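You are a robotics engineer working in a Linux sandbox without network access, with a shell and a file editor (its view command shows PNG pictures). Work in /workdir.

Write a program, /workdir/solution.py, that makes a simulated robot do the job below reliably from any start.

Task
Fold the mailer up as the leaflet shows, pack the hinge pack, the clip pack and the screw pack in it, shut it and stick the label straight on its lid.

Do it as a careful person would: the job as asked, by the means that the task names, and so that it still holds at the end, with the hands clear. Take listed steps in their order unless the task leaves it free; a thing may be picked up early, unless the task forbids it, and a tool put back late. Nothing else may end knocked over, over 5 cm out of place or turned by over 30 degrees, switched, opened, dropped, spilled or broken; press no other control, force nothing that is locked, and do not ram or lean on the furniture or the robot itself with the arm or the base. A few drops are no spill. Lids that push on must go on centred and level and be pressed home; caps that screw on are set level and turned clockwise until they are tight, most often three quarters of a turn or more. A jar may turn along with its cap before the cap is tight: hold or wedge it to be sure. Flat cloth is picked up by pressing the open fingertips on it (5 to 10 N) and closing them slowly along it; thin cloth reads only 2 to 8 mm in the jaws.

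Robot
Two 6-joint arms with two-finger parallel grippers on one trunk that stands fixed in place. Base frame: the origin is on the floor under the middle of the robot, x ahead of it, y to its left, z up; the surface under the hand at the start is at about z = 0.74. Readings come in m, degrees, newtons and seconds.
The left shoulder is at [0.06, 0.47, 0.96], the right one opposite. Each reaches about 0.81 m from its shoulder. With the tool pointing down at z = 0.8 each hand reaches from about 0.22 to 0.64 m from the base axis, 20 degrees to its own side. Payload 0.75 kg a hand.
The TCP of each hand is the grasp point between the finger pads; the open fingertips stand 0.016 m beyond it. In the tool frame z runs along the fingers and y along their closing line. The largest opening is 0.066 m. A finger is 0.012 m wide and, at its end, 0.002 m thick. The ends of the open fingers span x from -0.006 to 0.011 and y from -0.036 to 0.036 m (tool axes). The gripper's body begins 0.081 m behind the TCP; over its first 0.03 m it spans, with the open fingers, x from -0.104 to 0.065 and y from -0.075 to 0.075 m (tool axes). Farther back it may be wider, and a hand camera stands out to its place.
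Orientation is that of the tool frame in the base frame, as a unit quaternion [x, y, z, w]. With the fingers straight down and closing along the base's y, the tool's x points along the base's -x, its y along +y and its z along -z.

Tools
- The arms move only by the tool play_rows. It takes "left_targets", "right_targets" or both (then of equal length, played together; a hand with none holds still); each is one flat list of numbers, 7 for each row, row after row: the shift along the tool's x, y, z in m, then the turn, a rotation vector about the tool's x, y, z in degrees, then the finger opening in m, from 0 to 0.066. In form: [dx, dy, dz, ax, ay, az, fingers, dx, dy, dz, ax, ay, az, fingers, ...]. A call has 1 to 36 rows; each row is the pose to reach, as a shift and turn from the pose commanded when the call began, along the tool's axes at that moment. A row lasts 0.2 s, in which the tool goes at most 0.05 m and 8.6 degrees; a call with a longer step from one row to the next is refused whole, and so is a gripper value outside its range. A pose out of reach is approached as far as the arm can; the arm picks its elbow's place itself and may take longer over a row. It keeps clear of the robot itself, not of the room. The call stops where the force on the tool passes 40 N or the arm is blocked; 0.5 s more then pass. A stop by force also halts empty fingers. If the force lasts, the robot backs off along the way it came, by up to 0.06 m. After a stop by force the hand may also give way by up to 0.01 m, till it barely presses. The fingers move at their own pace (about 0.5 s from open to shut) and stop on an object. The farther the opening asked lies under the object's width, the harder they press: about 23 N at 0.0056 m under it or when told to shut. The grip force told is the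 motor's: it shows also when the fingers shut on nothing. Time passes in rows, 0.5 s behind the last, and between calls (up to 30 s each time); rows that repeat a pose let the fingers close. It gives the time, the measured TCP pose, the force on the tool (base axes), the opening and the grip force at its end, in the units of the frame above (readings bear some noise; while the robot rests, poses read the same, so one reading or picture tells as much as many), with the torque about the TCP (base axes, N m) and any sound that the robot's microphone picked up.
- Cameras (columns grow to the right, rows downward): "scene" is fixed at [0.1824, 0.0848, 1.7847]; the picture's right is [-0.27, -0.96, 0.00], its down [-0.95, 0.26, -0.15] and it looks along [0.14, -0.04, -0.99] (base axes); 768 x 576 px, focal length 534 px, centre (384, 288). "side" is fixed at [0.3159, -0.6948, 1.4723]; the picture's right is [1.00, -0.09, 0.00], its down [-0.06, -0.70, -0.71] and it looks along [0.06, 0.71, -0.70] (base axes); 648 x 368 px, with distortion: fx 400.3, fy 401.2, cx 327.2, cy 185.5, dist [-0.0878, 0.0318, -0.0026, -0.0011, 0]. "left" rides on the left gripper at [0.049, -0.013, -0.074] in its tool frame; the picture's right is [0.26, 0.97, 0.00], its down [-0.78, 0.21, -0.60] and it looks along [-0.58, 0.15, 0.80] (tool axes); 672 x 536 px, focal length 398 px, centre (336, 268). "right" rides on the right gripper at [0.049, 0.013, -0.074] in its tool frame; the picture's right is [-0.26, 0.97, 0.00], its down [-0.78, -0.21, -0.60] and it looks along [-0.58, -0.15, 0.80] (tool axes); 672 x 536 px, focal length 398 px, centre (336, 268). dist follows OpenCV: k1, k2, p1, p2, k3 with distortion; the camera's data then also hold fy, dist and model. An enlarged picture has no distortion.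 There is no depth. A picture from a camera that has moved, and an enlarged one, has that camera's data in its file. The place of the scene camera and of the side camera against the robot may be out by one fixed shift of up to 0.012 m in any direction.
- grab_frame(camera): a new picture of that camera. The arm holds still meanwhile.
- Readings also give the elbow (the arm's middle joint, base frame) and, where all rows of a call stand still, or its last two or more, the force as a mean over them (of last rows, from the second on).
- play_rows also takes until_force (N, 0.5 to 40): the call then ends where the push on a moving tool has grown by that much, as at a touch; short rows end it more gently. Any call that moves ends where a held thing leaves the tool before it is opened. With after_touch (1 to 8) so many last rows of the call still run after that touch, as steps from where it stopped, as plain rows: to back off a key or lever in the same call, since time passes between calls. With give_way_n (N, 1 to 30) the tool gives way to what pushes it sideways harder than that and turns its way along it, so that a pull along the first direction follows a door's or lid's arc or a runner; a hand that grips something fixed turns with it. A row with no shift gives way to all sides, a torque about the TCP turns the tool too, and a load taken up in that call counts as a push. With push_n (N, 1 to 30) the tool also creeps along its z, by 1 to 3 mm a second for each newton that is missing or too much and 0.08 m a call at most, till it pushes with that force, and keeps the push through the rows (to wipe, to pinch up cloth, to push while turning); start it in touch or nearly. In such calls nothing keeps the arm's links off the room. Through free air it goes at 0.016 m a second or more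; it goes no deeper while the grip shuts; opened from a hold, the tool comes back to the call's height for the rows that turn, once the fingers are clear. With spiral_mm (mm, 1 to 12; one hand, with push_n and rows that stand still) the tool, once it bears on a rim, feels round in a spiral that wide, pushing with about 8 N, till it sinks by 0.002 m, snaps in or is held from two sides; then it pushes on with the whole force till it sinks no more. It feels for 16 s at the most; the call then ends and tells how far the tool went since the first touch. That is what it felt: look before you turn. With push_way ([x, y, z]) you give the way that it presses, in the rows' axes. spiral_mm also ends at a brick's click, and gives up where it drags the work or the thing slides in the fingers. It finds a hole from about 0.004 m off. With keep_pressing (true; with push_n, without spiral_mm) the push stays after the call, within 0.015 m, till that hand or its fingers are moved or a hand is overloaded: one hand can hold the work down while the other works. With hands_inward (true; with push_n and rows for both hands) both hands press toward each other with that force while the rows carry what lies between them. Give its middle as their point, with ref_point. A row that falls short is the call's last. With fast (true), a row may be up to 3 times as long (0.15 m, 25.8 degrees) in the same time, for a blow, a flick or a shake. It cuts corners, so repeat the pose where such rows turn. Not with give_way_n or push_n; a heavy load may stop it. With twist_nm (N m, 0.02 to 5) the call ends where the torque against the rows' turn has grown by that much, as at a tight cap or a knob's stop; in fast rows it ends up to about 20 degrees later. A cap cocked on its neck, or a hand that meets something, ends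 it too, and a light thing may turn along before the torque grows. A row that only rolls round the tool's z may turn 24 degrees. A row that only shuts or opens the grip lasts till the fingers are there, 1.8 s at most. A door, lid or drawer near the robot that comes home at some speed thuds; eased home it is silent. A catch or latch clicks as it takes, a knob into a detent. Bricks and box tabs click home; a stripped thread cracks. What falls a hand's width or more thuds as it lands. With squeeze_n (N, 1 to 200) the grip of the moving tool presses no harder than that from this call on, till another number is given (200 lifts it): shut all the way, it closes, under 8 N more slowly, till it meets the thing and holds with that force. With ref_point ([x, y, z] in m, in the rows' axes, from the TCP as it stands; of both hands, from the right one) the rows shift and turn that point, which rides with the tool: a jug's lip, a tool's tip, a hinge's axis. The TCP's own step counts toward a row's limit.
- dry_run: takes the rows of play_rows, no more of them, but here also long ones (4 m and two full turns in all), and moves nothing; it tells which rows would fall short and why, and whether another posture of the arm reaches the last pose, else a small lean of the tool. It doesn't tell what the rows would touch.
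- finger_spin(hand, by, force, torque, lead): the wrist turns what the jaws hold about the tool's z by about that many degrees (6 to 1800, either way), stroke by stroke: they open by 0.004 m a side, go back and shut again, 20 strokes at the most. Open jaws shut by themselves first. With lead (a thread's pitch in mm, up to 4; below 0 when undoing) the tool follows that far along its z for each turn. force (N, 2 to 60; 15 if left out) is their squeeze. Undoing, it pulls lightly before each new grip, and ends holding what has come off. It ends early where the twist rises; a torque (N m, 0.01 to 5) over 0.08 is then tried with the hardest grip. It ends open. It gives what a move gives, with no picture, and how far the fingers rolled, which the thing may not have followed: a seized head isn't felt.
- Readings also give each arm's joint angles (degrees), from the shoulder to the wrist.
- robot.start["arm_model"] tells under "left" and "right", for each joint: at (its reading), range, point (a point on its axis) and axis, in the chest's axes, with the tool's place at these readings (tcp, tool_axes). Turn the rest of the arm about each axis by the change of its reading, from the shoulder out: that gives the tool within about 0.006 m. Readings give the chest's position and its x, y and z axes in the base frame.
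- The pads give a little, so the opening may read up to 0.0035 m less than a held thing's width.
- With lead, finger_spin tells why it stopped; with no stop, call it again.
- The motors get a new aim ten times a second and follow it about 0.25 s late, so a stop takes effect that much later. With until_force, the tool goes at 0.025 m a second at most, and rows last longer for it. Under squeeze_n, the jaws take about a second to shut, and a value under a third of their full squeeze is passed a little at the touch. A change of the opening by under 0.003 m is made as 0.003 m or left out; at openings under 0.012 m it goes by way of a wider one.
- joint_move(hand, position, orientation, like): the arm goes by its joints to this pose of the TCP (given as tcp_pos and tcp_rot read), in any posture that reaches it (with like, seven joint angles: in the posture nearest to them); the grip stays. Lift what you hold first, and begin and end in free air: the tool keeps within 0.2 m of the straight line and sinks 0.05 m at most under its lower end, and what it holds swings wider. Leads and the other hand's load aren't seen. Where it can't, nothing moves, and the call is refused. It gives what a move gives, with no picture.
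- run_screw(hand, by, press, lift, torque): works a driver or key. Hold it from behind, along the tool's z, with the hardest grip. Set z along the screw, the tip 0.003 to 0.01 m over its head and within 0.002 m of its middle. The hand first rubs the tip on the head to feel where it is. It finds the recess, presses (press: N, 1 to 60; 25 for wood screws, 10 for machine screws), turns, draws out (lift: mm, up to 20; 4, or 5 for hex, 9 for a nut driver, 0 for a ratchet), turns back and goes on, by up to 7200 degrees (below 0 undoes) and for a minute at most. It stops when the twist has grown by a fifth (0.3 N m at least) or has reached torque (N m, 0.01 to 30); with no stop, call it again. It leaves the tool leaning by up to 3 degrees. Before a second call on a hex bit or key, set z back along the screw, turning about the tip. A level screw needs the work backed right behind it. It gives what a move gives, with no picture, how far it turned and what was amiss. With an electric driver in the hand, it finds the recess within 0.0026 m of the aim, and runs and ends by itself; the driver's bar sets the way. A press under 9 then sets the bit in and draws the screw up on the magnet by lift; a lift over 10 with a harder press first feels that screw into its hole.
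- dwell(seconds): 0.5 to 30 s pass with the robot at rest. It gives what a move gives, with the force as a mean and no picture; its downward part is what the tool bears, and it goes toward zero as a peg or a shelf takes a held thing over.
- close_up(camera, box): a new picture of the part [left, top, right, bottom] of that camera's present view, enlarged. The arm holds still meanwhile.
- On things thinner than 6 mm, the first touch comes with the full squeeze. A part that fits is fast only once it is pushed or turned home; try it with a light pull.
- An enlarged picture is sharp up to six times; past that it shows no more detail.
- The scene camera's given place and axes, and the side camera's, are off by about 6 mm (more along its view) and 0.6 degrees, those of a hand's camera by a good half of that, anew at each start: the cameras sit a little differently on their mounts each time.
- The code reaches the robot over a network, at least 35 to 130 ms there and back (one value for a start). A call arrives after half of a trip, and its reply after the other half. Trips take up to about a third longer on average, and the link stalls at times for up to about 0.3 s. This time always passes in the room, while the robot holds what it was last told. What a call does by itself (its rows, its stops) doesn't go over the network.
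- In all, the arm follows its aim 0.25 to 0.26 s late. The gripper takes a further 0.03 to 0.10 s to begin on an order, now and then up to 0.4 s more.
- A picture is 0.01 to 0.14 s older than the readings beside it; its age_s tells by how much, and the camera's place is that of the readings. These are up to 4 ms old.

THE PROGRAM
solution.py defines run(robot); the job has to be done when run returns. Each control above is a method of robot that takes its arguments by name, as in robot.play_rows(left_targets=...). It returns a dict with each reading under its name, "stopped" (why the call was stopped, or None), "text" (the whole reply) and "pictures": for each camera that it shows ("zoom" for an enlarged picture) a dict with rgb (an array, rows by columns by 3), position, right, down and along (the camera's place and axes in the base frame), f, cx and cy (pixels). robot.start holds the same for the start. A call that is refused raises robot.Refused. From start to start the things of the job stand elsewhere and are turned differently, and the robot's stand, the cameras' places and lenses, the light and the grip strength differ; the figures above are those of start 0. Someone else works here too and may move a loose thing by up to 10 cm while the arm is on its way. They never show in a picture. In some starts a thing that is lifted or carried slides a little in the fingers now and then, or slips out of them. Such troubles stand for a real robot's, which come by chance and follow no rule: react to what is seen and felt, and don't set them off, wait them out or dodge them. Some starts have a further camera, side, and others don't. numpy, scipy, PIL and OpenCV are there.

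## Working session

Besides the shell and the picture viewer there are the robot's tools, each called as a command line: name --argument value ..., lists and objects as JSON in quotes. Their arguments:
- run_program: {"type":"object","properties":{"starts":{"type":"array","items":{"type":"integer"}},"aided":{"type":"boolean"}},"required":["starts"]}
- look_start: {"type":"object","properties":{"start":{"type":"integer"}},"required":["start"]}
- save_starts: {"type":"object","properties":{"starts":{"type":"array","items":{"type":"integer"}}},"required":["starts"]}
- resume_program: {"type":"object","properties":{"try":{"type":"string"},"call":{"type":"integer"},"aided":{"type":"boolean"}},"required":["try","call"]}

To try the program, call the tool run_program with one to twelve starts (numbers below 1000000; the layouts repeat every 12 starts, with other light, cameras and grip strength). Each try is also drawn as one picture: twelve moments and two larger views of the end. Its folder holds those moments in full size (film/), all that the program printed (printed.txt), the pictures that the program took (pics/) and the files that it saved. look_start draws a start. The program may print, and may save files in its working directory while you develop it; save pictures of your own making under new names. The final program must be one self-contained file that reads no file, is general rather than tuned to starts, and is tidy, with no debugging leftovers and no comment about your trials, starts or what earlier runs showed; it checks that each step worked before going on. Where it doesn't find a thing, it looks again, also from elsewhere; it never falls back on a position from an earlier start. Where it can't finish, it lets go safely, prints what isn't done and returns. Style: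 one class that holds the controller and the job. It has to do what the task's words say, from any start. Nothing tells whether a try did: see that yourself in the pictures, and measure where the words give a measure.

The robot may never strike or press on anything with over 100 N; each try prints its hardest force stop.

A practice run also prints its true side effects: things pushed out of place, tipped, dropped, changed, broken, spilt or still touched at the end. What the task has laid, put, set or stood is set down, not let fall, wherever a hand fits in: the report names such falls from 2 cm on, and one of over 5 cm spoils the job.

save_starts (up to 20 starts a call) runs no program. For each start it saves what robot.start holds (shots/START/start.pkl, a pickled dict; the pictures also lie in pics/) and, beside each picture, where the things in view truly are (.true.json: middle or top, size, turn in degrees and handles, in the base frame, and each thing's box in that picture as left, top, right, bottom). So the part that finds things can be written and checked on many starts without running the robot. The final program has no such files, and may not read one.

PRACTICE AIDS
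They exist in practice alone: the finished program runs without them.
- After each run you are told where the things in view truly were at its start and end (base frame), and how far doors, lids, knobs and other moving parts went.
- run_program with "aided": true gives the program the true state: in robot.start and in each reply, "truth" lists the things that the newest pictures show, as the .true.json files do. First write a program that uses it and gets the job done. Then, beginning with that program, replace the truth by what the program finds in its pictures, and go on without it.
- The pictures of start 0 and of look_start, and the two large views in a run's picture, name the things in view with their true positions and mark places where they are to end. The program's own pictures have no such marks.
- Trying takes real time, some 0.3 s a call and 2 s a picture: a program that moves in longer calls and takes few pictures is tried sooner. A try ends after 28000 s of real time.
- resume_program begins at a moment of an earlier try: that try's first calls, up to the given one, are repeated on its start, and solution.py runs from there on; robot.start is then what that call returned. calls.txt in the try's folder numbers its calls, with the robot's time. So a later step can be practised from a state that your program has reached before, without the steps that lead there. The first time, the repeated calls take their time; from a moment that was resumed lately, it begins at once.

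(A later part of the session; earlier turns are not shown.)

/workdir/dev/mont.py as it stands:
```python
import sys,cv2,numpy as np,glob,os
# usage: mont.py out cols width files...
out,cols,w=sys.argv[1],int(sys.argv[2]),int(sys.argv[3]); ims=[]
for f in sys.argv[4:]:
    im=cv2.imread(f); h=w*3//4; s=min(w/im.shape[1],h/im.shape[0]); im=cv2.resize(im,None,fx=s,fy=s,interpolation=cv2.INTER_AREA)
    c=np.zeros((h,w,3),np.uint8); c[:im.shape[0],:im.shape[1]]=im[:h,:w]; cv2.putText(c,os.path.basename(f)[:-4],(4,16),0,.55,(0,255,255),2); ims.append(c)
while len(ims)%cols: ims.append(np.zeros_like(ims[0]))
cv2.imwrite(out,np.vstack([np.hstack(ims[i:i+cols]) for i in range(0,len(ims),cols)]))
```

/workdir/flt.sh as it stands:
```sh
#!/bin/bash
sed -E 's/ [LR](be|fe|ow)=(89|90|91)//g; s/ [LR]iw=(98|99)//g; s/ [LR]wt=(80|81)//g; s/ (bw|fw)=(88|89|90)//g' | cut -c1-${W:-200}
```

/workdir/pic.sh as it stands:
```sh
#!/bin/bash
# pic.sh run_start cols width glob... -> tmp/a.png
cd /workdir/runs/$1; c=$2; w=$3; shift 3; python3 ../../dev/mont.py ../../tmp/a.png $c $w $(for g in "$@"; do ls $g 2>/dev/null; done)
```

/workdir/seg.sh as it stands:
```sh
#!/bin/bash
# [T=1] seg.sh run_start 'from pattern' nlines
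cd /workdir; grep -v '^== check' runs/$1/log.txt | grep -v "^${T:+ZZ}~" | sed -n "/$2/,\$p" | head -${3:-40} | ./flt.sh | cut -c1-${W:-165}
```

resume_program --try "091_start0" --call 128 --aided true

```text
start 0: the program ran to its end; ended at 222 s after 52 calls; force stops 0; side effects: none; picture: runs/093_start0/film.png
truly, at the start (base frame, m): mailer middle [0.317, 0.055, 0.741], turned -78.0 degrees; hinge pack middle [0.272, 0.342, 0.748], turned -142.0 degrees; mailer inside top [0.321, 0.055, 0.743], turned -78.0 degrees; clip pack middle [0.572, 0.273, 0.748], turned -105.0 degrees; screw pack middle [0.392, 0.307, 0.748], turned 17.0 degrees; label middle [0.462, -0.352, 0.815], turned -79.0 degrees; mailer right outer wall middle [0.343, -0.069, 0.741], turned to -0.0 degrees (shut 90.0, open 0.0); mailer right wall top middle [0.35, -0.099, 0.741], turned to 0.0 degrees (shut 90.0, open 0.0); mailer left back ear middle [0.371, 0.187, 0.741], turned to 0.0 degrees (shut 90.0, open 0.0); mailer right back ear middle [0.42, -0.045, 0.741], turned to 0.0 degrees (shut 90.0, open 0.0); mailer left lid wing middle [0.454, 0.193, 0.741], turned to 0.0 degrees (shut 90.0, open 0.0); mailer right inner wall middle [0.356, -0.128, 0.741], turned to 0.0 degrees (shut 90.0, open 0.0); mailer right front ear middle [0.263, -0.078, 0.741], turned to -0.0 degrees (shut 90.0, open 0.0); mailer left inner wall middle [0.278, 0.238, 0.741], turned to 0.0 degrees (shut 90.0, open 0.0); mailer left wall top middle [0.284, 0.208, 0.741], turned to 0.0 degrees (shut 90.0, open 0.0); mailer left outer wall middle [0.291, 0.178, 0.741], turned to -0.0 degrees (shut 90.0, open 0.0)
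truly, at the end (base frame, m): mailer middle [0.336, -0.012, 0.741], turned -89.0 degrees; hinge pack middle [0.272, 0.342, 0.748], turned -142.0 degrees; mailer inside top [0.34, -0.011, 0.743], turned -89.0 degrees; clip pack middle [0.572, 0.273, 0.748], turned -105.0 degrees; screw pack middle [0.392, 0.307, 0.748], turned 17.0 degrees; label middle [0.462, -0.352, 0.815], turned -79.0 degrees; label feeder middle [0.501, -0.344, 0.777], turned -79.0 degrees; mailer right inner wall middle [0.34, -0.199, 0.742], turned to -0.0 degrees (shut 90.0, open 0.0); mailer left inner wall middle [0.332, 0.176, 0.742], turned to -0.0 degrees (shut 90.0, open 0.0); mailer right wall top middle [0.34, -0.168, 0.742], turned to -0.0 degrees (shut 90.0, open 0.0); mailer left wall top middle [0.332, 0.145, 0.742], turned to -0.0 degrees (shut 90.0, open 0.0); mailer right outer wall middle [0.339, -0.138, 0.742], turned to 0.0 degrees (shut 90.0, open 0.0); mailer right front ear middle [0.259, -0.132, 0.742], turned to 0.0 degrees (shut 90.0, open 0.0); mailer right lid wing middle [0.463, -0.116, 0.823], turned to 0.1 degrees (shut 90.0, open 0.0); mailer right back ear middle [0.41, -0.128, 0.761], turned to 0.1 degrees (shut 90.0, open 0.0); mailer left outer wall middle [0.333, 0.114, 0.742], turned to 0.0 degrees (shut 90.0, open 0.0)
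truly, parts that move: mailer right outer wall turns from 90 (shut) to 0 (open) degrees: -0 at the start, -0 to -0 on the way, 0 at the end; mailer right wall top turns from 90 (shut) to 0 (open) degrees: 0 at the start, 0 to 0 on the way, -0 at the end; mailer left back ear turns from 90 (shut) to 0 (open) degrees: 0 at the start, 0 to 0.1 on the way, 0.1 at the end; mailer right back ear turns from 90 (shut) to 0 (open) degrees: 0 at the start, 0 to 0.1 on the way, 0.1 at the end; mailer left lid wing turns from 90 (shut) to 0 (open) degrees: 0 at the start, 0 to 33.1 on the way, 14.5 at the end; mailer right inner wall turns from 90 (shut) to 0 (open) degrees: 0 at the start, 0 to 0 on the way, -0 at the end; mailer right front ear turns from 90 (shut) to 0 (open) degrees: -0 at the start, -0 to -0 on the way, 0 at the end; mailer left inner wall turns from 90 (shut) to 0 (open) degrees: 0 at the start, 0 to 0 on the way, -0 at the end
```

```bash
cd /workdir && T=1 ./seg.sh 093_start0 'resume' 50;  ./pic.sh 093_start0 3 530 's00[1-3]*'
```

```text
resume (6.599999999999994, '/workdir/runs/091_start0/ck_raising_the_lid0.pkl', 'raising_the_lid0')
===== raising the lid 0 128 138.1
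~ 130 t=148.2 r p=[ 66.3 181.1  13.5] e=[-3.7  1.1  2.5] F=[0. 0. 0.] op=0
~ 131 t=149.0 r p=[ 71.9 181.   10. ] e=[ 1.9  1.  -1. ] F=[0. 0. 0.] op=0
~ 132 t=149.8 r p=[ 71.2 178.6  11. ] e=[ 1.2 -1.4 -0. ] F=[0. 0. 0.] op=0
~ 133 t=150.6 r p=[ 70.2 180.5  12.4] e=[0.2 0.5 1.4] F=[0. 0. 0.] op=0
~ 134 t=151.4 r p=[ 70.  181.3  10.9] e=[-0.   1.3 -0.1] F=[0. 0. 0.] op=0
~ 135 t=153.4 r p=[ 69.7 180.9   3.6] e=[-0.3  0.9  0.6] F=[  0.   0. -22.] op=0
~ 137 t=156.8 l p=[-107.7  177.4   10.2] e=[ 1.3 -2.6 -0.4] F=[0. 0. 0.] op=66 | r p=[ 69.7 180.9   3.6] e=[-0.3  0.9  0.6] F=[  0.   0. -22.] op=0
~ 138 t=157.6 l p=[-110.7  180.3    8.5] e=[-1.7  0.3 -2.1] F=[0. 0. 0.] op=66 | r p=[ 69.7 180.9   3.6] e=[-0.3  0.9  0.6] F=[  0.   0. -22.] op=0
~ 139 t=158.4 l p=[-111.   180.7    7.4] e=[-1.9  0.7 -3.2] F=[0. 0. 0.] op=66 | r p=[ 69.7 180.9   3.6] e=[-0.3  0.9  0.6] F=[  0.   0. -22.] op=0
~ 140 t=159.2 l p=[-108.5  180.    12.4] e=[ 0.5 -0.   1.8] F=[0. 0. 0.] op=66 | r p=[ 69.7 180.9   3.6] e=[-0.3  0.9  0.6] F=[  0.   0. -22.] op=0
~ 141 t=160.0 l p=[-107.   179.7   12.8] e=[ 2.  -0.3  2.2] F=[0. 0. 0.] op=66 | r p=[ 69.7 180.9   3.6] e=[-0.3  0.9  0.6] F=[  0.   0. -22.] op=0
~ 142 t=161.4 l p=[-109.1  183.1    3.3] e=[-1.   3.1 -1.3] F=[ 0.  0. -4.] op=66 | r p=[ 69.7 180.9   3.6] e=[-0.3  0.9  0.6] F=[  0.   0. -22.] op=0
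~ 143 t=162.8 l p=[-102.   178.2    2.9] e=[-1.9 -1.8 -0.3] F=[ 3.  -0.  -1.5] op=66 | r p=[ 70.1 181.1   3.6] e=[0.1 1.1 0.6] F=[ -2.4   0.  -22. ] op=0
~ 144 t=163.8 l p=[-102.   178.3    2.8] e=[-2.  -1.7 -0.5] F=[ 3. -0. -5.] op=66 | r p=[ 70.1 181.1   3.5] e=[0.1 1.1 0.5] F=[ -2.4   0.  -22. ] op=0
~ 145 t=164.8 l p=[-102.   178.5    3.3] e=[-2.  -1.5  0. ] F=[ 4.5 -0.   0. ] op=66 | r p=[ 70.4 180.7   3.7] e=[0.4 0.7 0.7] F=[ -3.6   0.  -22. ] op=0
~ 146 t=167.7 l p=[-95.2 180.1  28.5] e=[-2.   0.1  1.3] F=[ 4.2 -0.  -1.1] op=66 | r p=[ 70.7 180.9   3.7] e=[0.7 0.9 0.7] F=[ -3.3   0.  -22. ] op=0
crank 4.5 -1.3 -2.0 [-2.04  0.07  1.33] False
~ 147 t=169.1 l p=[-107.6  179.6   29.4] e=[ 1.5 -0.4  2.3] F=[0. 0. 0.] op=66 | r p=[ 70.3 180.7   3.8] e=[0.3 0.7 0.8] F=[  0.   0. -22.] op=0
~ 148 t=171.9 r p=[ 68.4 179.2  31.5] e=[-1.6 -0.8 -1.5] F=[0. 0. 0.] op=10
~ 150 t=177.8 r p=[ 24.3 -22.7  14.4] e=[-0.7 -0.7  0.4] F=[0. 0. 0.] op=66
~ 151 t=178.6 r p=[ 24.7 -22.   12.9] e=[-0.3  0.  -1.1] F=[0. 0. 0.] op=66
~ 152 t=179.4 r p=[ 24.2 -22.   14.9] e=[-0.8  0.   0.9] F=[0. 0. 0.] op=66
~ 153 t=180.2 r p=[ 26.2 -21.8  13.7] e=[ 1.2  0.2 -0.3] F=[0. 0. 0.] op=66
~ 154 t=181.1 r p=[ 24.2 -22.5  14.4] e=[-0.8 -0.5  0.4] F=[0. 0. 0.] op=66
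~ 155 t=183.1 r p=[ 27.  -20.8   6.2] e=[2.  1.2 0.2] F=[  0.   0. -22.] op=65
  #1 cranked box [ 0. -9.  1.] -1 tilt 0  Llidwing=13
~ 159 t=185.7 l p=[-115.4  181.7   35.3] e=[-0.8  1.7  0.9] F=[0. 0. 0.] op=66 | r p=[ 26.9 -20.7   6.3] e=[1.9 1.3 0.3] F=[  0.   0. -22.] op=65
~ 160 t=186.6 l p=[-115.2  178.    32.8] e=[-0.6 -2.  -1.6] F=[0. 0. 0.] op=66 | r p=[ 26.9 -20.7   6.3] e=[1.9 1.3 0.3] F=[  0.   0. -22.] op=65
~ 161 t=187.4 l p=[-114.7  179.2   33.7] e=[-0.1 -0.8 -0.7] F=[0. 0. 0.] op=66 | r p=[ 26.9 -20.7   6.3] e=[1.9 1.3 0.3] F=[  0.   0. -22.] op=65
~ 162 t=188.2 l p=[-113.7  181.1   35.8] e=[0.9 1.1 1.4] F=[0. 0. 0.] op=66 | r p=[ 26.9 -20.7   6.3] e=[1.9 1.3 0.3] F=[  0.   0. -22.] op=65
~ 163 t=188.9 l p=[-114.9  181.2   36.6] e=[-0.3  1.2  2.2] F=[0. 0. 0.] op=66 | r p=[ 26.9 -20.7   6.3] e=[1.9 1.3 0.3] F=[  0.   0. -22.] op=65
~ 164 t=191.2 l p=[-87.4 180.5  28.1] e=[0.2 0.5 0.2] F=[0.6 0.  0. ] op=66 | r p=[ 26.8 -20.7   6.3] e=[1.8 1.3 0.3] F=[ -0.5   0.  -22. ] op=66
  #2 under box [ 0. -9.  1.] -1 tilt 0  bw=1 Llidwing=21
~ 169 t=200.2 l p=[-97.8  12.2 133. ] e=[-1.2  2.2  0.8] F=[ 0.  -1.1  0. ] op=66 | r p=[ 26.8 -20.9   6.4] e=[1.8 1.1 0.4] F=[  0.    0.9 -22. ] op=65
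  more 2.3 0.3
~ 170 t=201.2 l p=[-97.6   9.  132.2] e=[-1. -1. -0.] F=[-0.  -1.4 -0. ] op=66 | r p=[ 26.8 -20.9   6.4] e=[1.8 1.1 0.4] F=[  0.    1.1 -22. ] op=65
held t=210.8 l p=[-96.9   7.  132.7] err=[-0.3 -3.   0.5] rot=[ 0.2  0.4 -0.8] op=66.0
  #3  box [  0. -10.   1.] -1 tilt 0  bw=92 Llidwing=24 lid=7
~ 174 t=214.4 l p=[-94.8 114.9 116.9] e=[ 0.6 -0.3  0.9] F=[0. 0. 0.] op=66 | r p=[ 27.  -21.2   6.3] e=[2.  0.8 0.3] F=[  0.   0. -22.] op=65
~ 175 t=215.6 l p=[-152.2  107.9  134.2] e=[0.2 1.1 1.6] F=[0. 0. 0.] op=66 | r p=[ 27.  -21.2   6.3] e=[2.  0.8 0.3] F=[  0.   0. -22.] op=65
~ 176 t=218.2 r p=[ 25.4 -21.5  35. ] e=[ 0.4  0.5 -1. ] F=[0. 0. 0.] op=66
  #4 look box [ 3. -9.  1.] -1 tilt 0  
     fit 0.949 [345.   -8.4] -88.2 front=-0 back=49
ENOUGH
  #5 end box [ 3. -9.  1.] -1 tilt 0  
```

```bash
cd /workdir && for s in 1 3 2 11; do echo "-- $s"; ./seg.sh 091_start$s 'the front wall 0' 60 | sed '/the left side wall 0/,$d' | head -42; done
```

```text
-- 1
===== the front wall 0 168 211.5
  ## look box [-4.  2.  1.] 0 tilt 0  
     fit 0.953 [381.3 -19. ] -91.0 front=5 back=45
crank 6.5 -0.9 2.4 [-21.04  43.81   0.19] True
crank 7.15 -0.8 4.2 [-15.69  28.7   -0.39] True
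Trouble with the front wall: the finger missed a flap's edge
  ## look box [-4.  2.  1.] 1 tilt 0  
     fit 0.949 [383.2 -18. ] -91.7 front=42 back=44
===== the front wall 1 219 283.8
  more 7.2 2.9
  more 4.8 4.8
  more 3.4 5
held t=320.1 l p=[34.7  8.1 33.2] err=[-0.9 -1.  -1.2] rot=[ 0.   0.6 -0.5] op=66.0
  ##  box [-4.  3.  1.] 1 tilt 0  bw=44 fw=156 Lfe=-62 Rfe=-62
  ## look box [-4.  2.  1.] 1 tilt 0  Lfe=-34 Rfe=-34
     fit 0.875 [385.2 -16.3] -91.8 front=94 back=44
===== the back wall 0 245 329.2
  more 1.8 0.3
held t=364.2 l p=[-81.5 -32.3 102.7] err=[-1.5 -2.1  0.7] rot=[ 0.5  0.4 -1. ] op=0.0
  ##  box [-4. -2.  2.] 2 tilt 0  Lfe=-34 Llidwing=14 lid=5 Rfe=-34
  more 12.3 2.7
  more 8.7 4.5
  more 4.6 5
held t=389.6 l p=[-70.4  -9.4  40.3] err=[-0.4 -5.3  3.2] rot=[ 2.7  1.5 -2.8] op=0.0
  ##  box [-5. -6.  2.] 3 tilt 0  bw=147 Lbe=-26 Lfe=-34 Llidwing=14 lid=5
  ## look box [-4.  2.  1.] 0 tilt 0  Lfe=-34 Llidwing=14 Rfe=-34
     fit 0.811 [380.9 -14. ] -90.4 front=94 back=88
===== the left ears 0 276 399.1
  more -2.2 -0.3
  more -2.5 -0.6
  more -2.0 -0.8
  more -2.0 -1.0
held t=433.7 l p=[-64.3 -29.7  26.5] err=[ 1.1 -0.2 -0.4] rot=[ 0.   0.1 -0.3] op=0.0
  ##  box [-4.  2.  1.] 0 tilt 0  fw=82 Lbe=-12 Lfe=146 Rbe=-12 Rfe=-34
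held t=457.6 l p=[-65.9  35.3  29.5] err=[-0.5  2.8  0.1] rot=[-0.   0.1  0.3] op=0.0
  ##  box [-4.  2.  1.] 0 tilt 0  bw=75 fw=82 Lbe=142 Lfe=86 Llidwing=14 Rfe=-34
nudged t=468.9 l p=[-72.3  50.9  70.8] err=[-2.3  2.4  1.4] rot=[ 0.4  0.3 -0. ] op=0.0
  ##  box [-4.  0.  1.] 1 tilt 0  bw=93 fw=82 Lbe=84 Llidwing=14 lid=1 Rbe=-12 Rfe=-34
nudged t=481.6 l p=[-73.7 -59.1  46.4] err=[ 2.3 -7.  -1.3] rot=[-0.3  0.4 -0.8] op=0.0
  ##  box [-3.  1.  1.] 0 tilt 0  bw=87 fw=92 Lbe=84 Lfe=86 Rbe=-12 Rfe=-34
  ## look box [-4.  2.  1.] 0 tilt 0  Llidwing=14 Rbe=-12 Rfe=-34
     fit 0.888 [381.4 -17.3] -90.1 front=94 back=87 frontEL=88 backEL=87
-- 3
===== the front wall 0 180 241.3
  ## look box [-3.  3.  1.] 0 tilt 0  
     fit 0.948 [382.4 -17.9] -88.2 front=5 back=45
crank 6.5 0.6 2.8 [-19.15  46.61   1.37] True
crank 7.15 1.0 4.8 [-13.51  27.86  -6.14] True
Trouble with the front wall: the finger missed a flap's edge
  ## look box [-3.  3.  1.] 0 tilt 0  
     fit 0.952 [385.  -15.9] -88.4 front=40 back=45
===== the front wall 1 234 319.7
  more 6.0 2.2
  more 4.9 4.0
  more 3.9 5
held t=355.8 l p=[37.9  7.5 33.8] err=[ 2.3 -1.6 -0.6] rot=[ 0.2  0.3 -0.6] op=66.1
  ##  box [-3.  3.  1.] 0 tilt 0  bw=44 fw=156 Lfe=-61 Rfe=-61
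  ## look box [-3.  2.  1.] 1 tilt 0  Lfe=-33 Rfe=-33
     fit 0.87 [386.9 -15.1] -88.7 front=94 back=45
===== the back wall 0 258 365.4
  more -2.0 -0.3
  more -2.4 -0.7
  more -2.4 -1.1
held t=399.3 l p=[-79.7 -31.5 104.1] err=[ 0.3 -1.3  2.1] rot=[ 0.6 -0.1 -0.2] op=0.0
  ##  box [-3.  2.  2.] 1 tilt 0  Lfe=-33 Llidwing=12 lid=5 Rfe=-33
  more 14.0 3.0
  more 8.7 4.9
  more 4.0 5
held t=424.5 l p=[-69.9  -9.9  41. ] err=[ 0.1 -5.9  3.9] rot=[ 2.8  1.3 -3.2] op=0.0
  ##  box [-3. -3.  2.] 2 tilt 0  bw=148 Lbe=-28 Lfe=-33 Llidwing=11 lid=6
  ## look box [-3.  3.  1.] 0 tilt 0  Lfe=-33 Llidwing=11 Rfe=-33
     fit 0.775 [381.6 -14.3] -87.1 front=93 back=88
===== the left ears 0 288 434.3
  more -4.6 -0.6
  more -4.4 -1.1
  more -3.0 -1.4
held t=468.9 l p=[-64.  -28.1  27.2] err=[ 1.5  1.9 -0.2] rot=[ 0.  -0.3  0.1] op=0.0
  ##  box [-3.  3.  1.] 0 tilt 0  fw=81 Lbe=-13 Lfe=143 Rbe=-13 Rfe=-33
held t=493.7 l p=[-66.8  35.1  28.4] err=[-1.4  2.7 -1.1] rot=[-0.1 -0.1  0.6] op=0.0
  ##  box [-2.  2.  1.] 0 tilt 0  bw=75 fw=81 Lbe=141 Lfe=83 Llidwing=11 Rfe=-33
nudged t=505.1 l p=[-72.   51.3  71.3] err=[-2.   2.8  1.9] rot=[ 0.3 -0.   0. ] op=0.0
  ##  box [-3.  1.  1.] 1 tilt 0  bw=93 fw=81 Lbe=84 Llidwing=11 lid=1 Rbe=-13 Rfe=-33
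nudged t=518.3 l p=[-74.5 -57.9  46.4] err=[ 1.5 -5.8 -1.2] rot=[-0.2  0.2 -0.7] op=0.0
  ##  box [-2.  2.  1.] 0 tilt 0  fw=93 Lbe=84 Lfe=83 Rbe=-13 Rfe=-33
  ## look box [-4.  2.  1.] 0 tilt 0  Llidwing=11 Rbe=-13 Rfe=-33
-- 2
===== the front wall 0 177 223.3
  ## look box [ 2. -1.  1.] 0 tilt 0  
     fit 0.965 [380.1 -19.3] -88.7 front=-5 back=45
crank 6.5 -1.8 -0.4 [ 0.99 -2.05  0.96] False
  ## cranked box [ 2. -1.  1.] 0 tilt 0  bw=45 fw=17
  more 5.8 2.0
  more 4.4 3.4
  more 3.6 4.6
  more 2.4 5
held t=287.7 l p=[36.9  5.9 34. ] err=[ 1.5 -2.3 -2.1] rot=[ 0.5  0.5 -0.8] op=65.9
  ##  box [ 2. -1.  1.] 0 tilt 0  bw=45 fw=152 Lfe=-50 Rfe=-50
  ## look box [ 2. -2.  1.] 0 tilt 0  Lfe=-26 Rfe=-26
     fit 0.939 [381.6 -18.1] -89.2 front=91 back=45
===== the back wall 0 226 296.7
held t=331.6 l p=[-81.6 -29.7 102. ] err=[-1.6  0.5  0.1] rot=[ 0.9  0.2 -0.7] op=0.0
  ##  box [ 2. -4.  2.] 0 tilt 0  Lfe=-26 Llidwing=13 lid=5 Rfe=-26
  more 3.8 0.7
  more 2.7 1.2
  more 1.8 1.6
held t=355.9 l p=[-70.8  -5.7  38.7] err=[-0.8 -1.6  1.6] rot=[ 1.9  0.8 -1.6] op=0.0
  ##  box [ -0. -20.   2.] 5 tilt 0  bw=138 Lbe=-5 Llidwing=13 lid=1 Rbe=-5
  ## look box [ 2. -6.  1.] -1 tilt 0  Llidwing=13 Rbe=-1 Rfe=-25
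     fit 0.648 [368.9 -15.6] -84.5 front=86 back=83
  ## look box [ 2. -1.  1.] 0 tilt 0  Llidwing=13 Rbe=-1 Rfe=-25
     fit 0.707 [364.1 -16.2] -84.5 front=91 back=81
  ## look box [ 2. -1.  1.] 0 tilt 0  Llidwing=13 Rbe=-1 Rfe=-25
     fit 0.704 [364.2 -16.1] -84.5 front=91 back=81
  ## look box [-2. 17.  1.] 180 tilt 0  Llidwing=13 Rbe=-1 Rfe=-25
     fit 0.342 [380.  -14.6] 95.5 front=79 back=82
===== the back wall 1 264 368.3
  ## look box [ 2. -2.  1.] 0 tilt 0  Llidwing=13 Rbe=-1 Rfe=-25
     fit 0.831 [378.6 -16.4] -88.8 front=91 back=78
  more 14.0 2.7
  more 9.9 4.7
  more 7.1 5
held t=423.7 l p=[-70.5  -7.3  36.3] err=[-0.5 -1.5  2.2] rot=[ 3.3  1.4 -2.8] op=0.0
  ##  box [ 2. -6.  2.] 1 tilt 0  bw=151 Lbe=-39 Lfe=-25 Llidwing=10 lid=2
  ## look box [ 2. -2.  1.] 0 tilt 0  Llidwing=10 Rbe=-19 Rfe=-25
     fit 0.923 [374.9 -16. ] -87.7 front=88 back=90
===== the left ears 0 295 436.6
held t=466.3 l p=[-64.4 -34.7  29.3] err=[ 1.  -2.4  0. ] rot=[-0.   0.1 -0.5] op=0.0
  ##  box [ 2. -2.  1.] 0 tilt 0  fw=79 Lbe=-19 Lfe=150 Rbe=-19 Rfe=-25
-- 11
===== the front wall 0 177 223.9
  ## look box [-2. -2.  2.] 1 tilt 0  
     fit 0.952 [377.9 -17.9] -88.7 front=4 back=46
crank 6.5 -2.3 0.5 [ 0.1  12.54 12.27] False
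  ## cranked box [-2. -1.  2.] 1 tilt 0  bw=45 fw=29
  more 5.0 1.8
  more 2.8 2.7
  more 2.1 3.5
  more 1.8 4.1
  more 1.5 4.6
held t=291.1 l p=[36.2  5.6 32.8] err=[ 0.8 -2.6 -3.3] rot=[ 0.3  0.7 -0.8] op=65.9
  ##  box [-2. -1.  2.] 0 tilt 0  bw=45 fw=152 Lfe=-48 Rfe=-48
  ## look box [-2. -2.  2.] 0 tilt 0  Lfe=-24 Rfe=-24
     fit 0.96 [381.6 -17.2] -89.2 front=91 back=45
===== the back wall 0 228 300.3
held t=330.3 l p=[-80.8 -33.1 102.4] err=[-0.8 -2.9  0.4] rot=[ 0.6  0.4 -0.7] op=0.0
  ##  box [-2. -5.  3.] 1 tilt 0  Lfe=-24 Llidwing=13 lid=5 Rfe=-24
  more 11.6 2.4
  more 8.1 4.0
  more 4.5 4.9
  more 2.4 5
held t=355.9 l p=[-70.1 -11.1  38.9] err=[-0.1 -7.   1.8] rot=[ 3.2  1.7 -3.4] op=0.0
  ##  box [ -2. -10.   3.] 2 tilt 0  bw=148 Lbe=-28 Lfe=-24 Llidwing=13 lid=5
  ## look box [-2. -2.  2.] 0 tilt 0  Llidwing=13 Rbe=-13 Rfe=-24
     fit 0.942 [374.4 -16.3] -87.3 front=91 back=89
===== the left ears 0 256 365.5
  more -3.0 -0.4
  more -3.9 -0.8
  more -3.7 -1.2
held t=396.0 l p=[-64.5 -31.   27.1] err=[ 0.9 -0.1 -1.1] rot=[-0.   0.1 -0.5] op=0.0
  ##  box [-1. -2.  2.] 0 tilt 0  fw=79 Lbe=-13 Lfe=146 Rbe=-13 Rfe=-24
held t=420.7 l p=[-65.9  34.1  28.5] err=[-0.5  2.2 -0.4] rot=[ 0.  -0.1  0.4] op=0.0
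  ##  box [-1. -2.  2.] 0 tilt 0  bw=75 Lbe=143 Lfe=85 Llidwing=13 Rbe=-13 Rfe=-24
nudged t=431.6 l p=[-71.4  51.5  71. ] err=[-1.4  3.1  1.6] rot=[ 0.6 -0.1  0.1] op=0.0
  ##  box [-1. -3.  2.] 1 tilt 0  bw=93 fw=79 Lbe=84 Llidwing=13 lid=1 Rbe=-13 Rfe=-24
nudged t=444.8 l p=[-72.8 -60.7  46.7] err=[ 3.2 -8.6 -0.9] rot=[-0.3  0.1 -0.9] op=0.0
  ##  box [-1. -3.  2.] 1 tilt 0  fw=92 Lbe=84 Lfe=85 Rbe=-13 Rfe=-24
  ## look box [-2. -2.  2.] 0 tilt 0  Llidwing=13 Rbe=-13 Rfe=-24
     fit 0.934 [373.3 -19.5] -86.4 front=91 back=87 frontEL=88 backEL=87
```

```bash
cd /workdir && for s in 1 3 2 11; do echo "-- $s"; ./seg.sh 091_start$s 'the left side wall 0' 60 | sed '/the left inner wall 1/,$d;/the right ears 0/,$d' | grep -v TEXT| head -22; done
```

```text
-- 1
===== the left side wall 0 315 490.3
crank 4.0 0.5 0.6 [ 2.45 -1.23  1.52] False
  ## cranked box [-4.  2.  1.] 0 tilt 0  fw=92 Lfe=86 Liw=13 Lwt=-1 Rbe=-12 Rfe=-34
  ## raised box [-3.  3.  1.] 0 tilt 0  fw=91 Liw=33 Lwt=75 Rbe=-12 Rfe=-34
  ## look box [-4.  1.  1.] 1 tilt 0  Liw=17 Llidwing=14 Lwt=42 Rbe=-12 Rfe=-34
     fit 0.898 [382.6 -19.9] -90.6 front=92 back=83 outerL=51 topL=44(42) innerL=15(17)
===== the left inner wall 0 343 541.6
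  ##  box [-4.  2.  1.] 1 tilt 0  fw=91 Lbe=94 Lfe=103 Liw=30 Rbe=-12 Rfe=-34
  ##  box [-4.  2.  1.] 1 tilt 0  fw=91 Liw=68 Lwt=90 Rbe=-12 Rfe=-34
STOP 359 stopped in row 2 (left hand): the held thing left the tool; the commanded pose is now the measured one
  ##  box [-4.  2.  1.] 1 tilt 0  fw=91 Liw=109 Lwt=71 Rbe=-12 Rfe=-34
  ##  box [-4.  2.  1.] 1 tilt 0  fw=91 Liw=102 Lwt=78 Rbe=-12 Rfe=-34
  ##  box [-4.  2.  1.] 1 tilt 0  Llidwing=14 Rbe=-12 Rfe=-34
clicks 2
  ## look box [-3.  2.  1.] 1 tilt 0  Llidwing=14 Rbe=-12 Rfe=-34
     fit 0.86 [383.3 -21.3] -90.5 front=92 back=87 outerL=99 topL=88(81) innerL=89
-- 3
===== the left side wall 0 327 527.1
crank 4.0 -0.5 0.9 [ 0.41 -1.29  0.94] False
  ## cranked box [-3.  2.  1.] 0 tilt 0  fw=92 Lfe=83 Liw=11 Lwt=-1 Rbe=-13 Rfe=-33
  ## raised box [-1.  3.  1.] -1 tilt 0  Liw=32 Lwt=74 Rbe=-13 Rfe=-33
  ## look box [-3.  3.  1.] 0 tilt 0  Liw=16 Llidwing=11 Lwt=41 Rbe=-13 Rfe=-33
     fit 0.897 [383.5 -20.1] -88.1 front=89 back=85 outerL=51 topL=38(41) innerL=20(16)
===== the left inner wall 0 354 579.3
  ##  box [-3.  3.  1.] 0 tilt 0  Lbe=93 Lfe=96 Liw=27 Lwt=84 Rbe=-13 Rfe=-33
  ##  box [-3.  3.  1.] 0 tilt 0  Liw=60 Lwt=98 Rbe=-13 Rfe=-33
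STOP 370 stopped in row 2 (left hand): the held thing left the tool; the commanded pose is now the measured one
  ##  box [-2.  4.  1.] 0 tilt 0  Liw=109 Lwt=71 Rbe=-13 Rfe=-33
  ##  box [-2.  4.  1.] 0 tilt 0  Liw=101 Rbe=-13 Rfe=-33
  ##  box [-1.  3.  1.] 0 tilt 0  Llidwing=11 Rbe=-13 Rfe=-33
clicks 2
  ## look box [-3.  3.  1.] 1 tilt 0  Llidwing=11 Rbe=-13 Rfe=-33
     fit 0.891 [385.1 -23.5] -88.7 front=89 back=87 outerL=86 topL=121(81) innerL=55
-- 2
===== the left side wall 0 329 525.4
crank 4.0 -1.0 1.0 [ 1.56 -1.78  2.09] False
  ## cranked box [ 2. -1.  1.] 0 tilt 0  fw=91 Liw=12 Lwt=-1 Rbe=-19 Rfe=-25
  ## raised box [3. 1. 1.] -1 tilt 0  fw=91 Liw=47 Lwt=59 Rbe=-19 Rfe=-25
  ## look box [ 2. -2.  1.] 0 tilt 0  Liw=25 Llidwing=11 Lwt=32 Rbe=-19 Rfe=-25
     fit 0.928 [376.9 -19.6] -88.2 front=91 back=81 outerL=49 topL=45(32) innerL=15(25)
===== the left inner wall 0 357 578.2
  ##  box [ 2. -2.  1.] 0 tilt 0  Lbe=95 Lfe=109 Liw=42 Lwt=67 Rbe=-19 Rfe=-25
  ##  box [ 2. -2.  1.] 0 tilt 0  Liw=79 Low=88 Rbe=-19 Rfe=-25
STOP 371 stopped in row 2 (left hand): the held thing left the tool; the commanded pose is now the measured one
STOP 373 stopped in row 2 (left hand): the held thing left the tool; the commanded pose is now the measured one
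STOP 375 stopped in row 2 (left hand): the held thing left the tool; the commanded pose is now the measured one
  ##  box [ 2. -2.  1.] 0 tilt 0  Liw=110 Lwt=70 Rbe=-19 Rfe=-25
  ##  box [ 2. -3.  1.] 0 tilt 0  Liw=109 Lwt=71 Rbe=-19 Rfe=-25
  ##  box [ 2. -3.  1.] 0 tilt 0  Lbe=82 Liw=73 Llidwing=11 Low=46 Lwt=47 Rbe=-19 Rfe=-25 Row=1
clicks 0
  ## look box [ 2. -2.  1.] 0 tilt 0  Liw=64 Llidwing=11 Lwt=43 Rbe=-19 Rfe=-25 Row=1
     fit 0.854 [376.5 -21.3] -88.1 front=91 back=83 outerL=50 topL=85(43) innerL=20(64)
-- 11
===== the left side wall 0 290 455.6
crank 4.0 -0.5 0.8 [ 0.45 -2.12  0.08] False
  ## cranked box [-2. -2.  2.] 0 tilt 0  Lfe=85 Liw=11 Rbe=-13 Rfe=-24
  ## raised box [-1. -0.  2.] -1 tilt 0  Liw=48 Lwt=58 Rbe=-13 Rfe=-24
  ## look box [-2. -2.  2.] 1 tilt 0  Liw=26 Llidwing=12 Lwt=32 Rbe=-13 Rfe=-24
     fit 0.975 [375.1 -24.1] -87.0 front=90 back=81 outerL=50 topL=40(32) innerL=20(26)
===== the left inner wall 0 312 502.6
  ##  box [-2. -2.  2.] 1 tilt 0  Lbe=95 Lfe=111 Liw=43 Lwt=64 Rbe=-13 Rfe=-24
STOP 321 stopped in row 7 (left hand): the held thing left the tool; the commanded pose is now the measured one
  ##  box [-1. -2.  2.] 0 tilt 0  Liw=84 Low=88 Lwt=77 Rbe=-13 Rfe=-24
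STOP 326 stopped in row 2 (left hand): the held thing left the tool; the commanded pose is now the measured one
  ##  box [-1. -2.  2.] 0 tilt 0  Liw=110 Lwt=70 Rbe=-13 Rfe=-24
  ##  box [-1. -2.  2.] 0 tilt 0  Liw=109 Lwt=71 Rbe=-13 Rfe=-24
  ##  box [-1. -3.  2.] 0 tilt 0  Lbe=84 Lfe=85 Liw=72 Llidwing=12 Low=50 Lwt=47 Rbe=-13 Rfe=-24 Row=1
clicks 0
  ## look box [-2. -2.  2.] 1 tilt 0  Liw=64 Llidwing=12 Lwt=43 Rbe=-13 Rfe=-24 Row=1
     fit 0.956 [375.8 -24.8] -87.6 front=89 back=83 outerL=50 topL=80(43) innerL=-1(64)
```

```bash
cd /workdir && for s in 1 3 11; do echo "-- $s"; grep -v '^== check' runs/091_start$s/log.txt | sed -n '/inner wall 0/,/^clicks\|^Trouble/p' | grep -v 'held thing' | cut -c1-150; done; ./seg.sh 091_start11 'left inner wall 1' 22
```

```text
-- 1
===== the left inner wall 0 343 541.6
  ##  box [-4.  2.  1.] 1 tilt 0  fw=91 Lbe=94 Lfe=103 Liw=30 Low=91 Lwt=80 Rbe=-12 Rfe=-34
  ##  box [-4.  2.  1.] 1 tilt 0  fw=91 Lbe=90 Lfe=89 Liw=68 Low=89 Lwt=90 Rbe=-12 Rfe=-34
  ##  box [-4.  2.  1.] 1 tilt 0  fw=91 Lbe=90 Lfe=90 Liw=109 Low=90 Lwt=71 Rbe=-12 Rfe=-34
  ##  box [-4.  2.  1.] 1 tilt 0  fw=91 Lbe=90 Lfe=90 Liw=102 Low=90 Lwt=78 Rbe=-12 Rfe=-34
TEXT 369 579.0 heard: click, click
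  ##  box [-4.  2.  1.] 1 tilt 0  Lbe=90 Lfe=90 Liw=99 Llidwing=14 Low=90 Lwt=81 Rbe=-12 Rfe=-34
clicks 2
===== the right inner wall 0 446 727.5
  ##  box [-4.  2.  1.] 0 tilt 0  Lbe=90 Lfe=90 Liw=98 Low=90 Lwt=81 Rbe=90 Rfe=90 Riw=28 Row=90 Rwt=81
  ##  box [-4.  2.  1.] 0 tilt 0  Lbe=90 Lfe=90 Liw=98 Low=90 Lwt=81 Rbe=89 Rfe=89 Riw=63 Row=89 Rwt=97
  ##  box [-5.  2.  1.] 0 tilt 0  Lbe=90 Lfe=90 Liw=98 Low=90 Lwt=81 Rbe=90 Rfe=90 Riw=102 Row=90 Rwt=78
  ##  box [-5.  2.  1.] 0 tilt 0  Lbe=90 Lfe=90 Liw=98 Low=90 Lwt=81 Rbe=90 Rfe=90 Riw=100 Row=90 Rwt=80
STOP 470 stopped in row 2 (right hand): the force on the tool passed its limit at 40 N (the readings are from after the stop); the commanded pose is n
Trouble with the right inner wall: stopped in row 2 (right hand): the force on the tool passed its limit at 40 N (the readings are from after the stop
-- 3
===== the left inner wall 0 354 579.3
  ##  box [-3.  3.  1.] 0 tilt 0  fw=88 Lbe=93 Lfe=96 Liw=27 Low=91 Lwt=84 Rbe=-13 Rfe=-33
  ##  box [-3.  3.  1.] 0 tilt 0  fw=88 Lbe=90 Lfe=90 Liw=60 Low=90 Lwt=98 Rbe=-13 Rfe=-33
  ##  box [-2.  4.  1.] 0 tilt 0  fw=88 Lbe=90 Lfe=90 Liw=109 Low=90 Lwt=71 Rbe=-13 Rfe=-33
  ##  box [-2.  4.  1.] 0 tilt 0  fw=88 Lbe=90 Lfe=90 Liw=101 Low=90 Lwt=80 Rbe=-13 Rfe=-33
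TEXT 383 621.7 heard: click, click
  ##  box [-1.  3.  1.] 0 tilt 0  Lbe=89 Lfe=89 Liw=98 Llidwing=11 Low=90 Lwt=81 Rbe=-13 Rfe=-33
clicks 2
===== the right inner wall 0 488 820.5
  ##  box [-3.  1.  1.] 1 tilt 0  Lbe=90 Lfe=90 Liw=98 Low=90 Lwt=81 Rbe=91 Rfe=92 Riw=26 Row=90 Rwt=80
  ##  box [-3.  1.  1.] 1 tilt 0  Lbe=90 Lfe=90 Liw=98 Low=90 Lwt=81 Rbe=91 Rfe=91 Riw=58 Row=90 Rwt=99
  ##  box [-3.  2.  1.] 1 tilt 0  Lbe=90 Lfe=90 Liw=98 Low=90 Lwt=81 Rbe=90 Rfe=90 Riw=105 Row=90 Rwt=75
TEXT 508 853.4 heard: click, click
  ##  box [-3.  2.  1.] 1 tilt 0  Lbe=90 Lfe=90 Liw=98 Low=90 Lwt=81 Rbe=90 Rfe=90 Riw=100 Row=90 Rwt=80
  ##  box [-3.  2.  1.] 1 tilt 0  Lbe=90 Lfe=90 Liw=98 Low=90 Lwt=81 Rbe=90 Rfe=90 Riw=98 Row=90 Rwt=81
clicks 2
-- 11
===== the left inner wall 0 312 502.6
  ##  box [-2. -2.  2.] 1 tilt 0  fw=88 Lbe=95 Lfe=111 Liw=43 Low=91 Lwt=64 Rbe=-13 Rfe=-24
  ##  box [-1. -2.  2.] 0 tilt 0  fw=88 Lbe=89 Lfe=89 Liw=84 Low=88 Lwt=77 Rbe=-13 Rfe=-24
  ##  box [-1. -2.  2.] 0 tilt 0  fw=88 Lbe=90 Lfe=90 Liw=110 Low=90 Lwt=70 Rbe=-13 Rfe=-24
  ##  box [-1. -2.  2.] 0 tilt 0  fw=88 Lbe=90 Lfe=90 Liw=109 Low=90 Lwt=71 Rbe=-13 Rfe=-24
  ##  box [-1. -3.  2.] 0 tilt 0  Lbe=84 Lfe=85 Liw=72 Llidwing=12 Low=50 Lwt=47 Rbe=-13 Rfe=-24 Row=1
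clicks 0
===== the right inner wall 0 468 764.0
  ##  box [-2. -2.  2.] 0 tilt 0  Lbe=90 Lfe=90 Liw=99 Low=90 Lwt=80 Rbe=97 Rfe=90 Riw=9 Row=90 Rwt=97
  ##  box [-2. -2.  2.] 0 tilt 0  Lbe=90 Lfe=90 Liw=99 Low=90 Lwt=80 Rbe=93 Rfe=90 Riw=58 Row=90 Rwt=99
  ##  box [-1. -1.  2.] 1 tilt 0  Lbe=90 Lfe=90 Liw=99 Low=90 Lwt=80 Rbe=90 Rfe=90 Riw=109 Row=90 Rwt=71
TEXT 485 790.9 heard: click, click
  ##  box [-1. -1.  2.] 1 tilt 0  Lbe=90 Lfe=90 Liw=99 Low=90 Lwt=80 Rbe=90 Rfe=90 Riw=100 Row=90 Rwt=81
  ##  box [-2. -1.  2.] 1 tilt 0  Lbe=90 Lfe=90 Liw=99 Low=90 Lwt=80 Rbe=90 Rfe=90 Riw=98 Row=90 Rwt=81
clicks 2
===== the left inner wall 1 348 550.4
  ##  box [-2. -2.  2.] 1 tilt 0  Lbe=118 Lfe=97 Liw=38 Llidwing=12 Lwt=72 Rbe=-13 Rfe=-24 Row=1
STOP 356 stopped in row 9 (left hand): the force on the tool passed its limit at 40 N (the readings are from after the stop); the commanded pose is now the measured 
Trouble with the left inner wall: stopped in row 9 (left hand): the force on the tool passed its limit at 40 N (the readings are from after the stop); the commanded 
  ## look box [-2. -2.  2.] 0 tilt 0  Liw=37 Llidwing=12 Lwt=47 Rbe=-13 Rfe=-24 Row=1
     fit 0.951 [376.3 -26.6] -87.3 front=88 back=87 outerL=53 topL=74(47) innerL=7(37)
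===== the left inner wall 2 363 576.9
  ##  box [-2. -1.  2.] 0 tilt 0  fw=87 Liw=52 Lwt=61 Rbe=-13 Rfe=-24 Row=1
  ##  box [-2. -1.  2.] 0 tilt 0  fw=87 Liw=76 Low=88 Lwt=83 Rbe=-13 Rfe=-24 Row=1
STOP 376 stopped in row 2 (left hand): the held thing left the tool; the commanded pose is now the measured one
  ##  box [-2. -1.  2.] 0 tilt 0  fw=87 Liw=109 Lwt=71 Rbe=-13 Rfe=-24 Row=1
TEXT 383 609.7 heard: click, click
  ##  box [-2. -1.  2.] 0 tilt 0  fw=87 Liw=100 Rbe=-13 Rfe=-24 Row=1
  ##  box [-2. -1.  2.] 0 tilt 0  Llidwing=12 Rbe=-13 Rfe=-24 Row=1
clicks 2
  ## look box [-2. -2.  2.] 0 tilt 0  Llidwing=12 Rbe=-13 Rfe=-24 Row=1
     fit 0.93 [378.3 -26.1] -87.4 front=89 back=88 outerL=89 topL=100(80) innerL=85
===== the right ears 0 399 628.5
  ## look box [-1. -2.  2.] 0 tilt 0  Llidwing=12
     fit 0.92 [379.1  37.9] -88.2 front=89 back=89
  more -2.2 -0.2
  more -2.5 -0.5
```

```bash
cd /workdir && sed -n 446,480p runs/091_start1/calls.txt | tr '\n' ';'; echo; grep -v '^== check' runs/091_start1/log.txt | sed -n '/right inner wall 0/,$p' | cut -c1-260 | head -40; ls runs/091_start1/pics | tail -22 | tr '\n' ' '
```

```text
446 728.3 s grab_frame;447 730.8 s play_rows;448 732.5 s play_rows;449 733.4 s play_rows;450 734.2 s play_rows;451 735.0 s play_rows;452 735.7 s play_rows;453 737.5 s play_rows;454 740.1 s play_rows;455 745.5 s play_rows;456 745.5 s grab_frame;457 748.2 s play_rows;458 750.5 s play_rows;459 750.6 s grab_frame;460 751.8 s play_rows;461 753.3 s play_rows;462 754.3 s play_rows;463 755.8 s play_rows;464 756.5 s play_rows;465 757.5 s play_rows;466 757.6 s grab_frame;467 758.6 s play_rows;468 760.4 s play_rows;469 760.4 s grab_frame;470 761.2 s play_rows;471 764.0 s play_rows;472 766.6 s play_rows;473 771.1 s play_rows;474 771.9 s joint_move;475 772.7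 s joint_move;476 772.7 s close_up;477 773.6 s grab_frame;478 776.0 s play_rows;479 777.8 s play_rows;480 779.6 s play_rows;
===== the right inner wall 0 446 727.5
  ##  box [-4.  2.  1.] 0 tilt 0  Lbe=90 Lfe=90 Liw=98 Low=90 Lwt=81 Rbe=90 Rfe=90 Riw=28 Row=90 Rwt=81
STOP 457 stopped in row 8 (right hand): the held thing left the tool; the commanded pose is now the measured one
  ##  box [-4.  2.  1.] 0 tilt 0  Lbe=90 Lfe=90 Liw=98 Low=90 Lwt=81 Rbe=89 Rfe=89 Riw=63 Row=89 Rwt=97
STOP 463 stopped in row 2 (right hand): the held thing left the tool; the commanded pose is now the measured one
  ##  box [-5.  2.  1.] 0 tilt 0  Lbe=90 Lfe=90 Liw=98 Low=90 Lwt=81 Rbe=90 Rfe=90 Riw=102 Row=90 Rwt=78
  ##  box [-5.  2.  1.] 0 tilt 0  Lbe=90 Lfe=90 Liw=98 Low=90 Lwt=81 Rbe=90 Rfe=90 Riw=100 Row=90 Rwt=80
STOP 470 stopped in row 2 (right hand): the force on the tool passed its limit at 40 N (the readings are from after the stop); the commanded pose is now the measured one
Trouble with the right inner wall: stopped in row 2 (right hand): the force on the tool passed its limit at 40 N (the readings are from after the stop); the commanded pose is now the measured one
  ## look box [-4.  2.  1.] 0 tilt 0  Lbe=90 Lfe=90 Liw=98 Llidwing=14 Low=90 Lwt=81 Rwt=80
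     fit 0.981 [380.2  41.3] -90.4 front=92 back=89 outerR=90 topR=52(80) innerR=72
===== the right inner wall 1 477 772.7
  ##  box [-4.  2.  1.] 0 tilt 0  Lbe=90 Lfe=90 Liw=98 Low=90 Lwt=81 Rbe=90 Rfe=90 Riw=99 Row=90 Rwt=80
  ##  box [-4.  2.  1.] 0 tilt 0  Lbe=90 Lfe=90 Liw=98 Low=90 Lwt=81 Rbe=90 Rfe=90 Riw=98 Row=90 Rwt=81
  ##  box [-4.  2.  1.] 0 tilt 0  Lbe=90 Lfe=90 Liw=98 Low=90 Lwt=81 Rbe=90 Rfe=90 Riw=98 Row=90 Rwt=82
  ##  box [-4.  2.  1.] 0 tilt 0  Lbe=90 Lfe=90 Liw=98 Low=90 Lwt=81 Rbe=90 Rfe=90 Riw=98 Row=90 Rwt=82
  ##  box [-4.  2.  1.] 0 tilt 0  Lbe=90 Lfe=90 Liw=98 Low=90 Lwt=81 Rbe=90 Rfe=90 Riw=97 Row=90 Rwt=82
clicks 0
  ## look box [-3.  1.  1.] 0 tilt 0  Lbe=90 Lfe=90 Liw=98 Llidwing=14 Low=90 Lwt=81 Rwt=82
     fit 0.992 [379.8  41.5] -90.3 front=92 back=89 outerR=90 topR=54(82) innerR=90
===== the right inner wall 2 504 813.6
  ##  box [-3.  1.  1.] 0 tilt 0  Lbe=90 Lfe=90 Liw=98 Low=90 Lwt=81 Rbe=90 Rfe=90 Riw=97 Row=90 Rwt=82
  ##  box [-3.  1.  1.] 0 tilt 0  Lbe=90 Lfe=90 Liw=98 Low=90 Lwt=81 Rbe=90 Rfe=90 Riw=96 Row=90 Rwt=83
  ##  box [-3.  1.  1.] 0 tilt 0  Lbe=90 Lfe=90 Liw=98 Low=90 Lwt=81 Rbe=90 Rfe=90 Riw=97 Row=90 Rwt=83
  ##  box [-3.  1.  1.] 0 tilt 0  Lbe=90 Lfe=90 Liw=98 Low=90 Lwt=81 Rbe=90 Rfe=90 Riw=97 Row=90 Rwt=83
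  ##  box [-3.  1.  1.] 0 tilt 0  Lbe=90 Lfe=90 Liw=98 Low=90 Lwt=81 Rbe=90 Rfe=90 Riw=95 Row=90 Rwt=84
clicks 0
  ## look box [-4.  1.  1.] 0 tilt 0  Lbe=90 Lfe=90 Liw=98 Llidwing=14 Low=90 Lwt=81 Rwt=84
     fit 0.989 [379.5  42. ] -90.2 front=92 back=89 outerR=89 topR=54(84) innerR=90
NOT DONE the right inner wall 3 tries did not do it
  ## end box [-4.  1.  1.] 0 tilt 0  Lbe=90 Lfe=90 Liw=98 Llidwing=14 Low=90 Lwt=81 Rwt=84
536_scene.json 536_scene.png 540_zoom.json 540_zoom.png 541_scene.json 541_scene.png 551_scene.json 551_scene.png 553_scene.json 553_scene.png 559_scene.json 559_scene.png 562_scene.json 562_scene.png 567_scene.json 567_scene.png 571_zoom.json 571_zoom.png 572_scene.json 572_scene.png 573_zoom.json 573_zoom.png 
```

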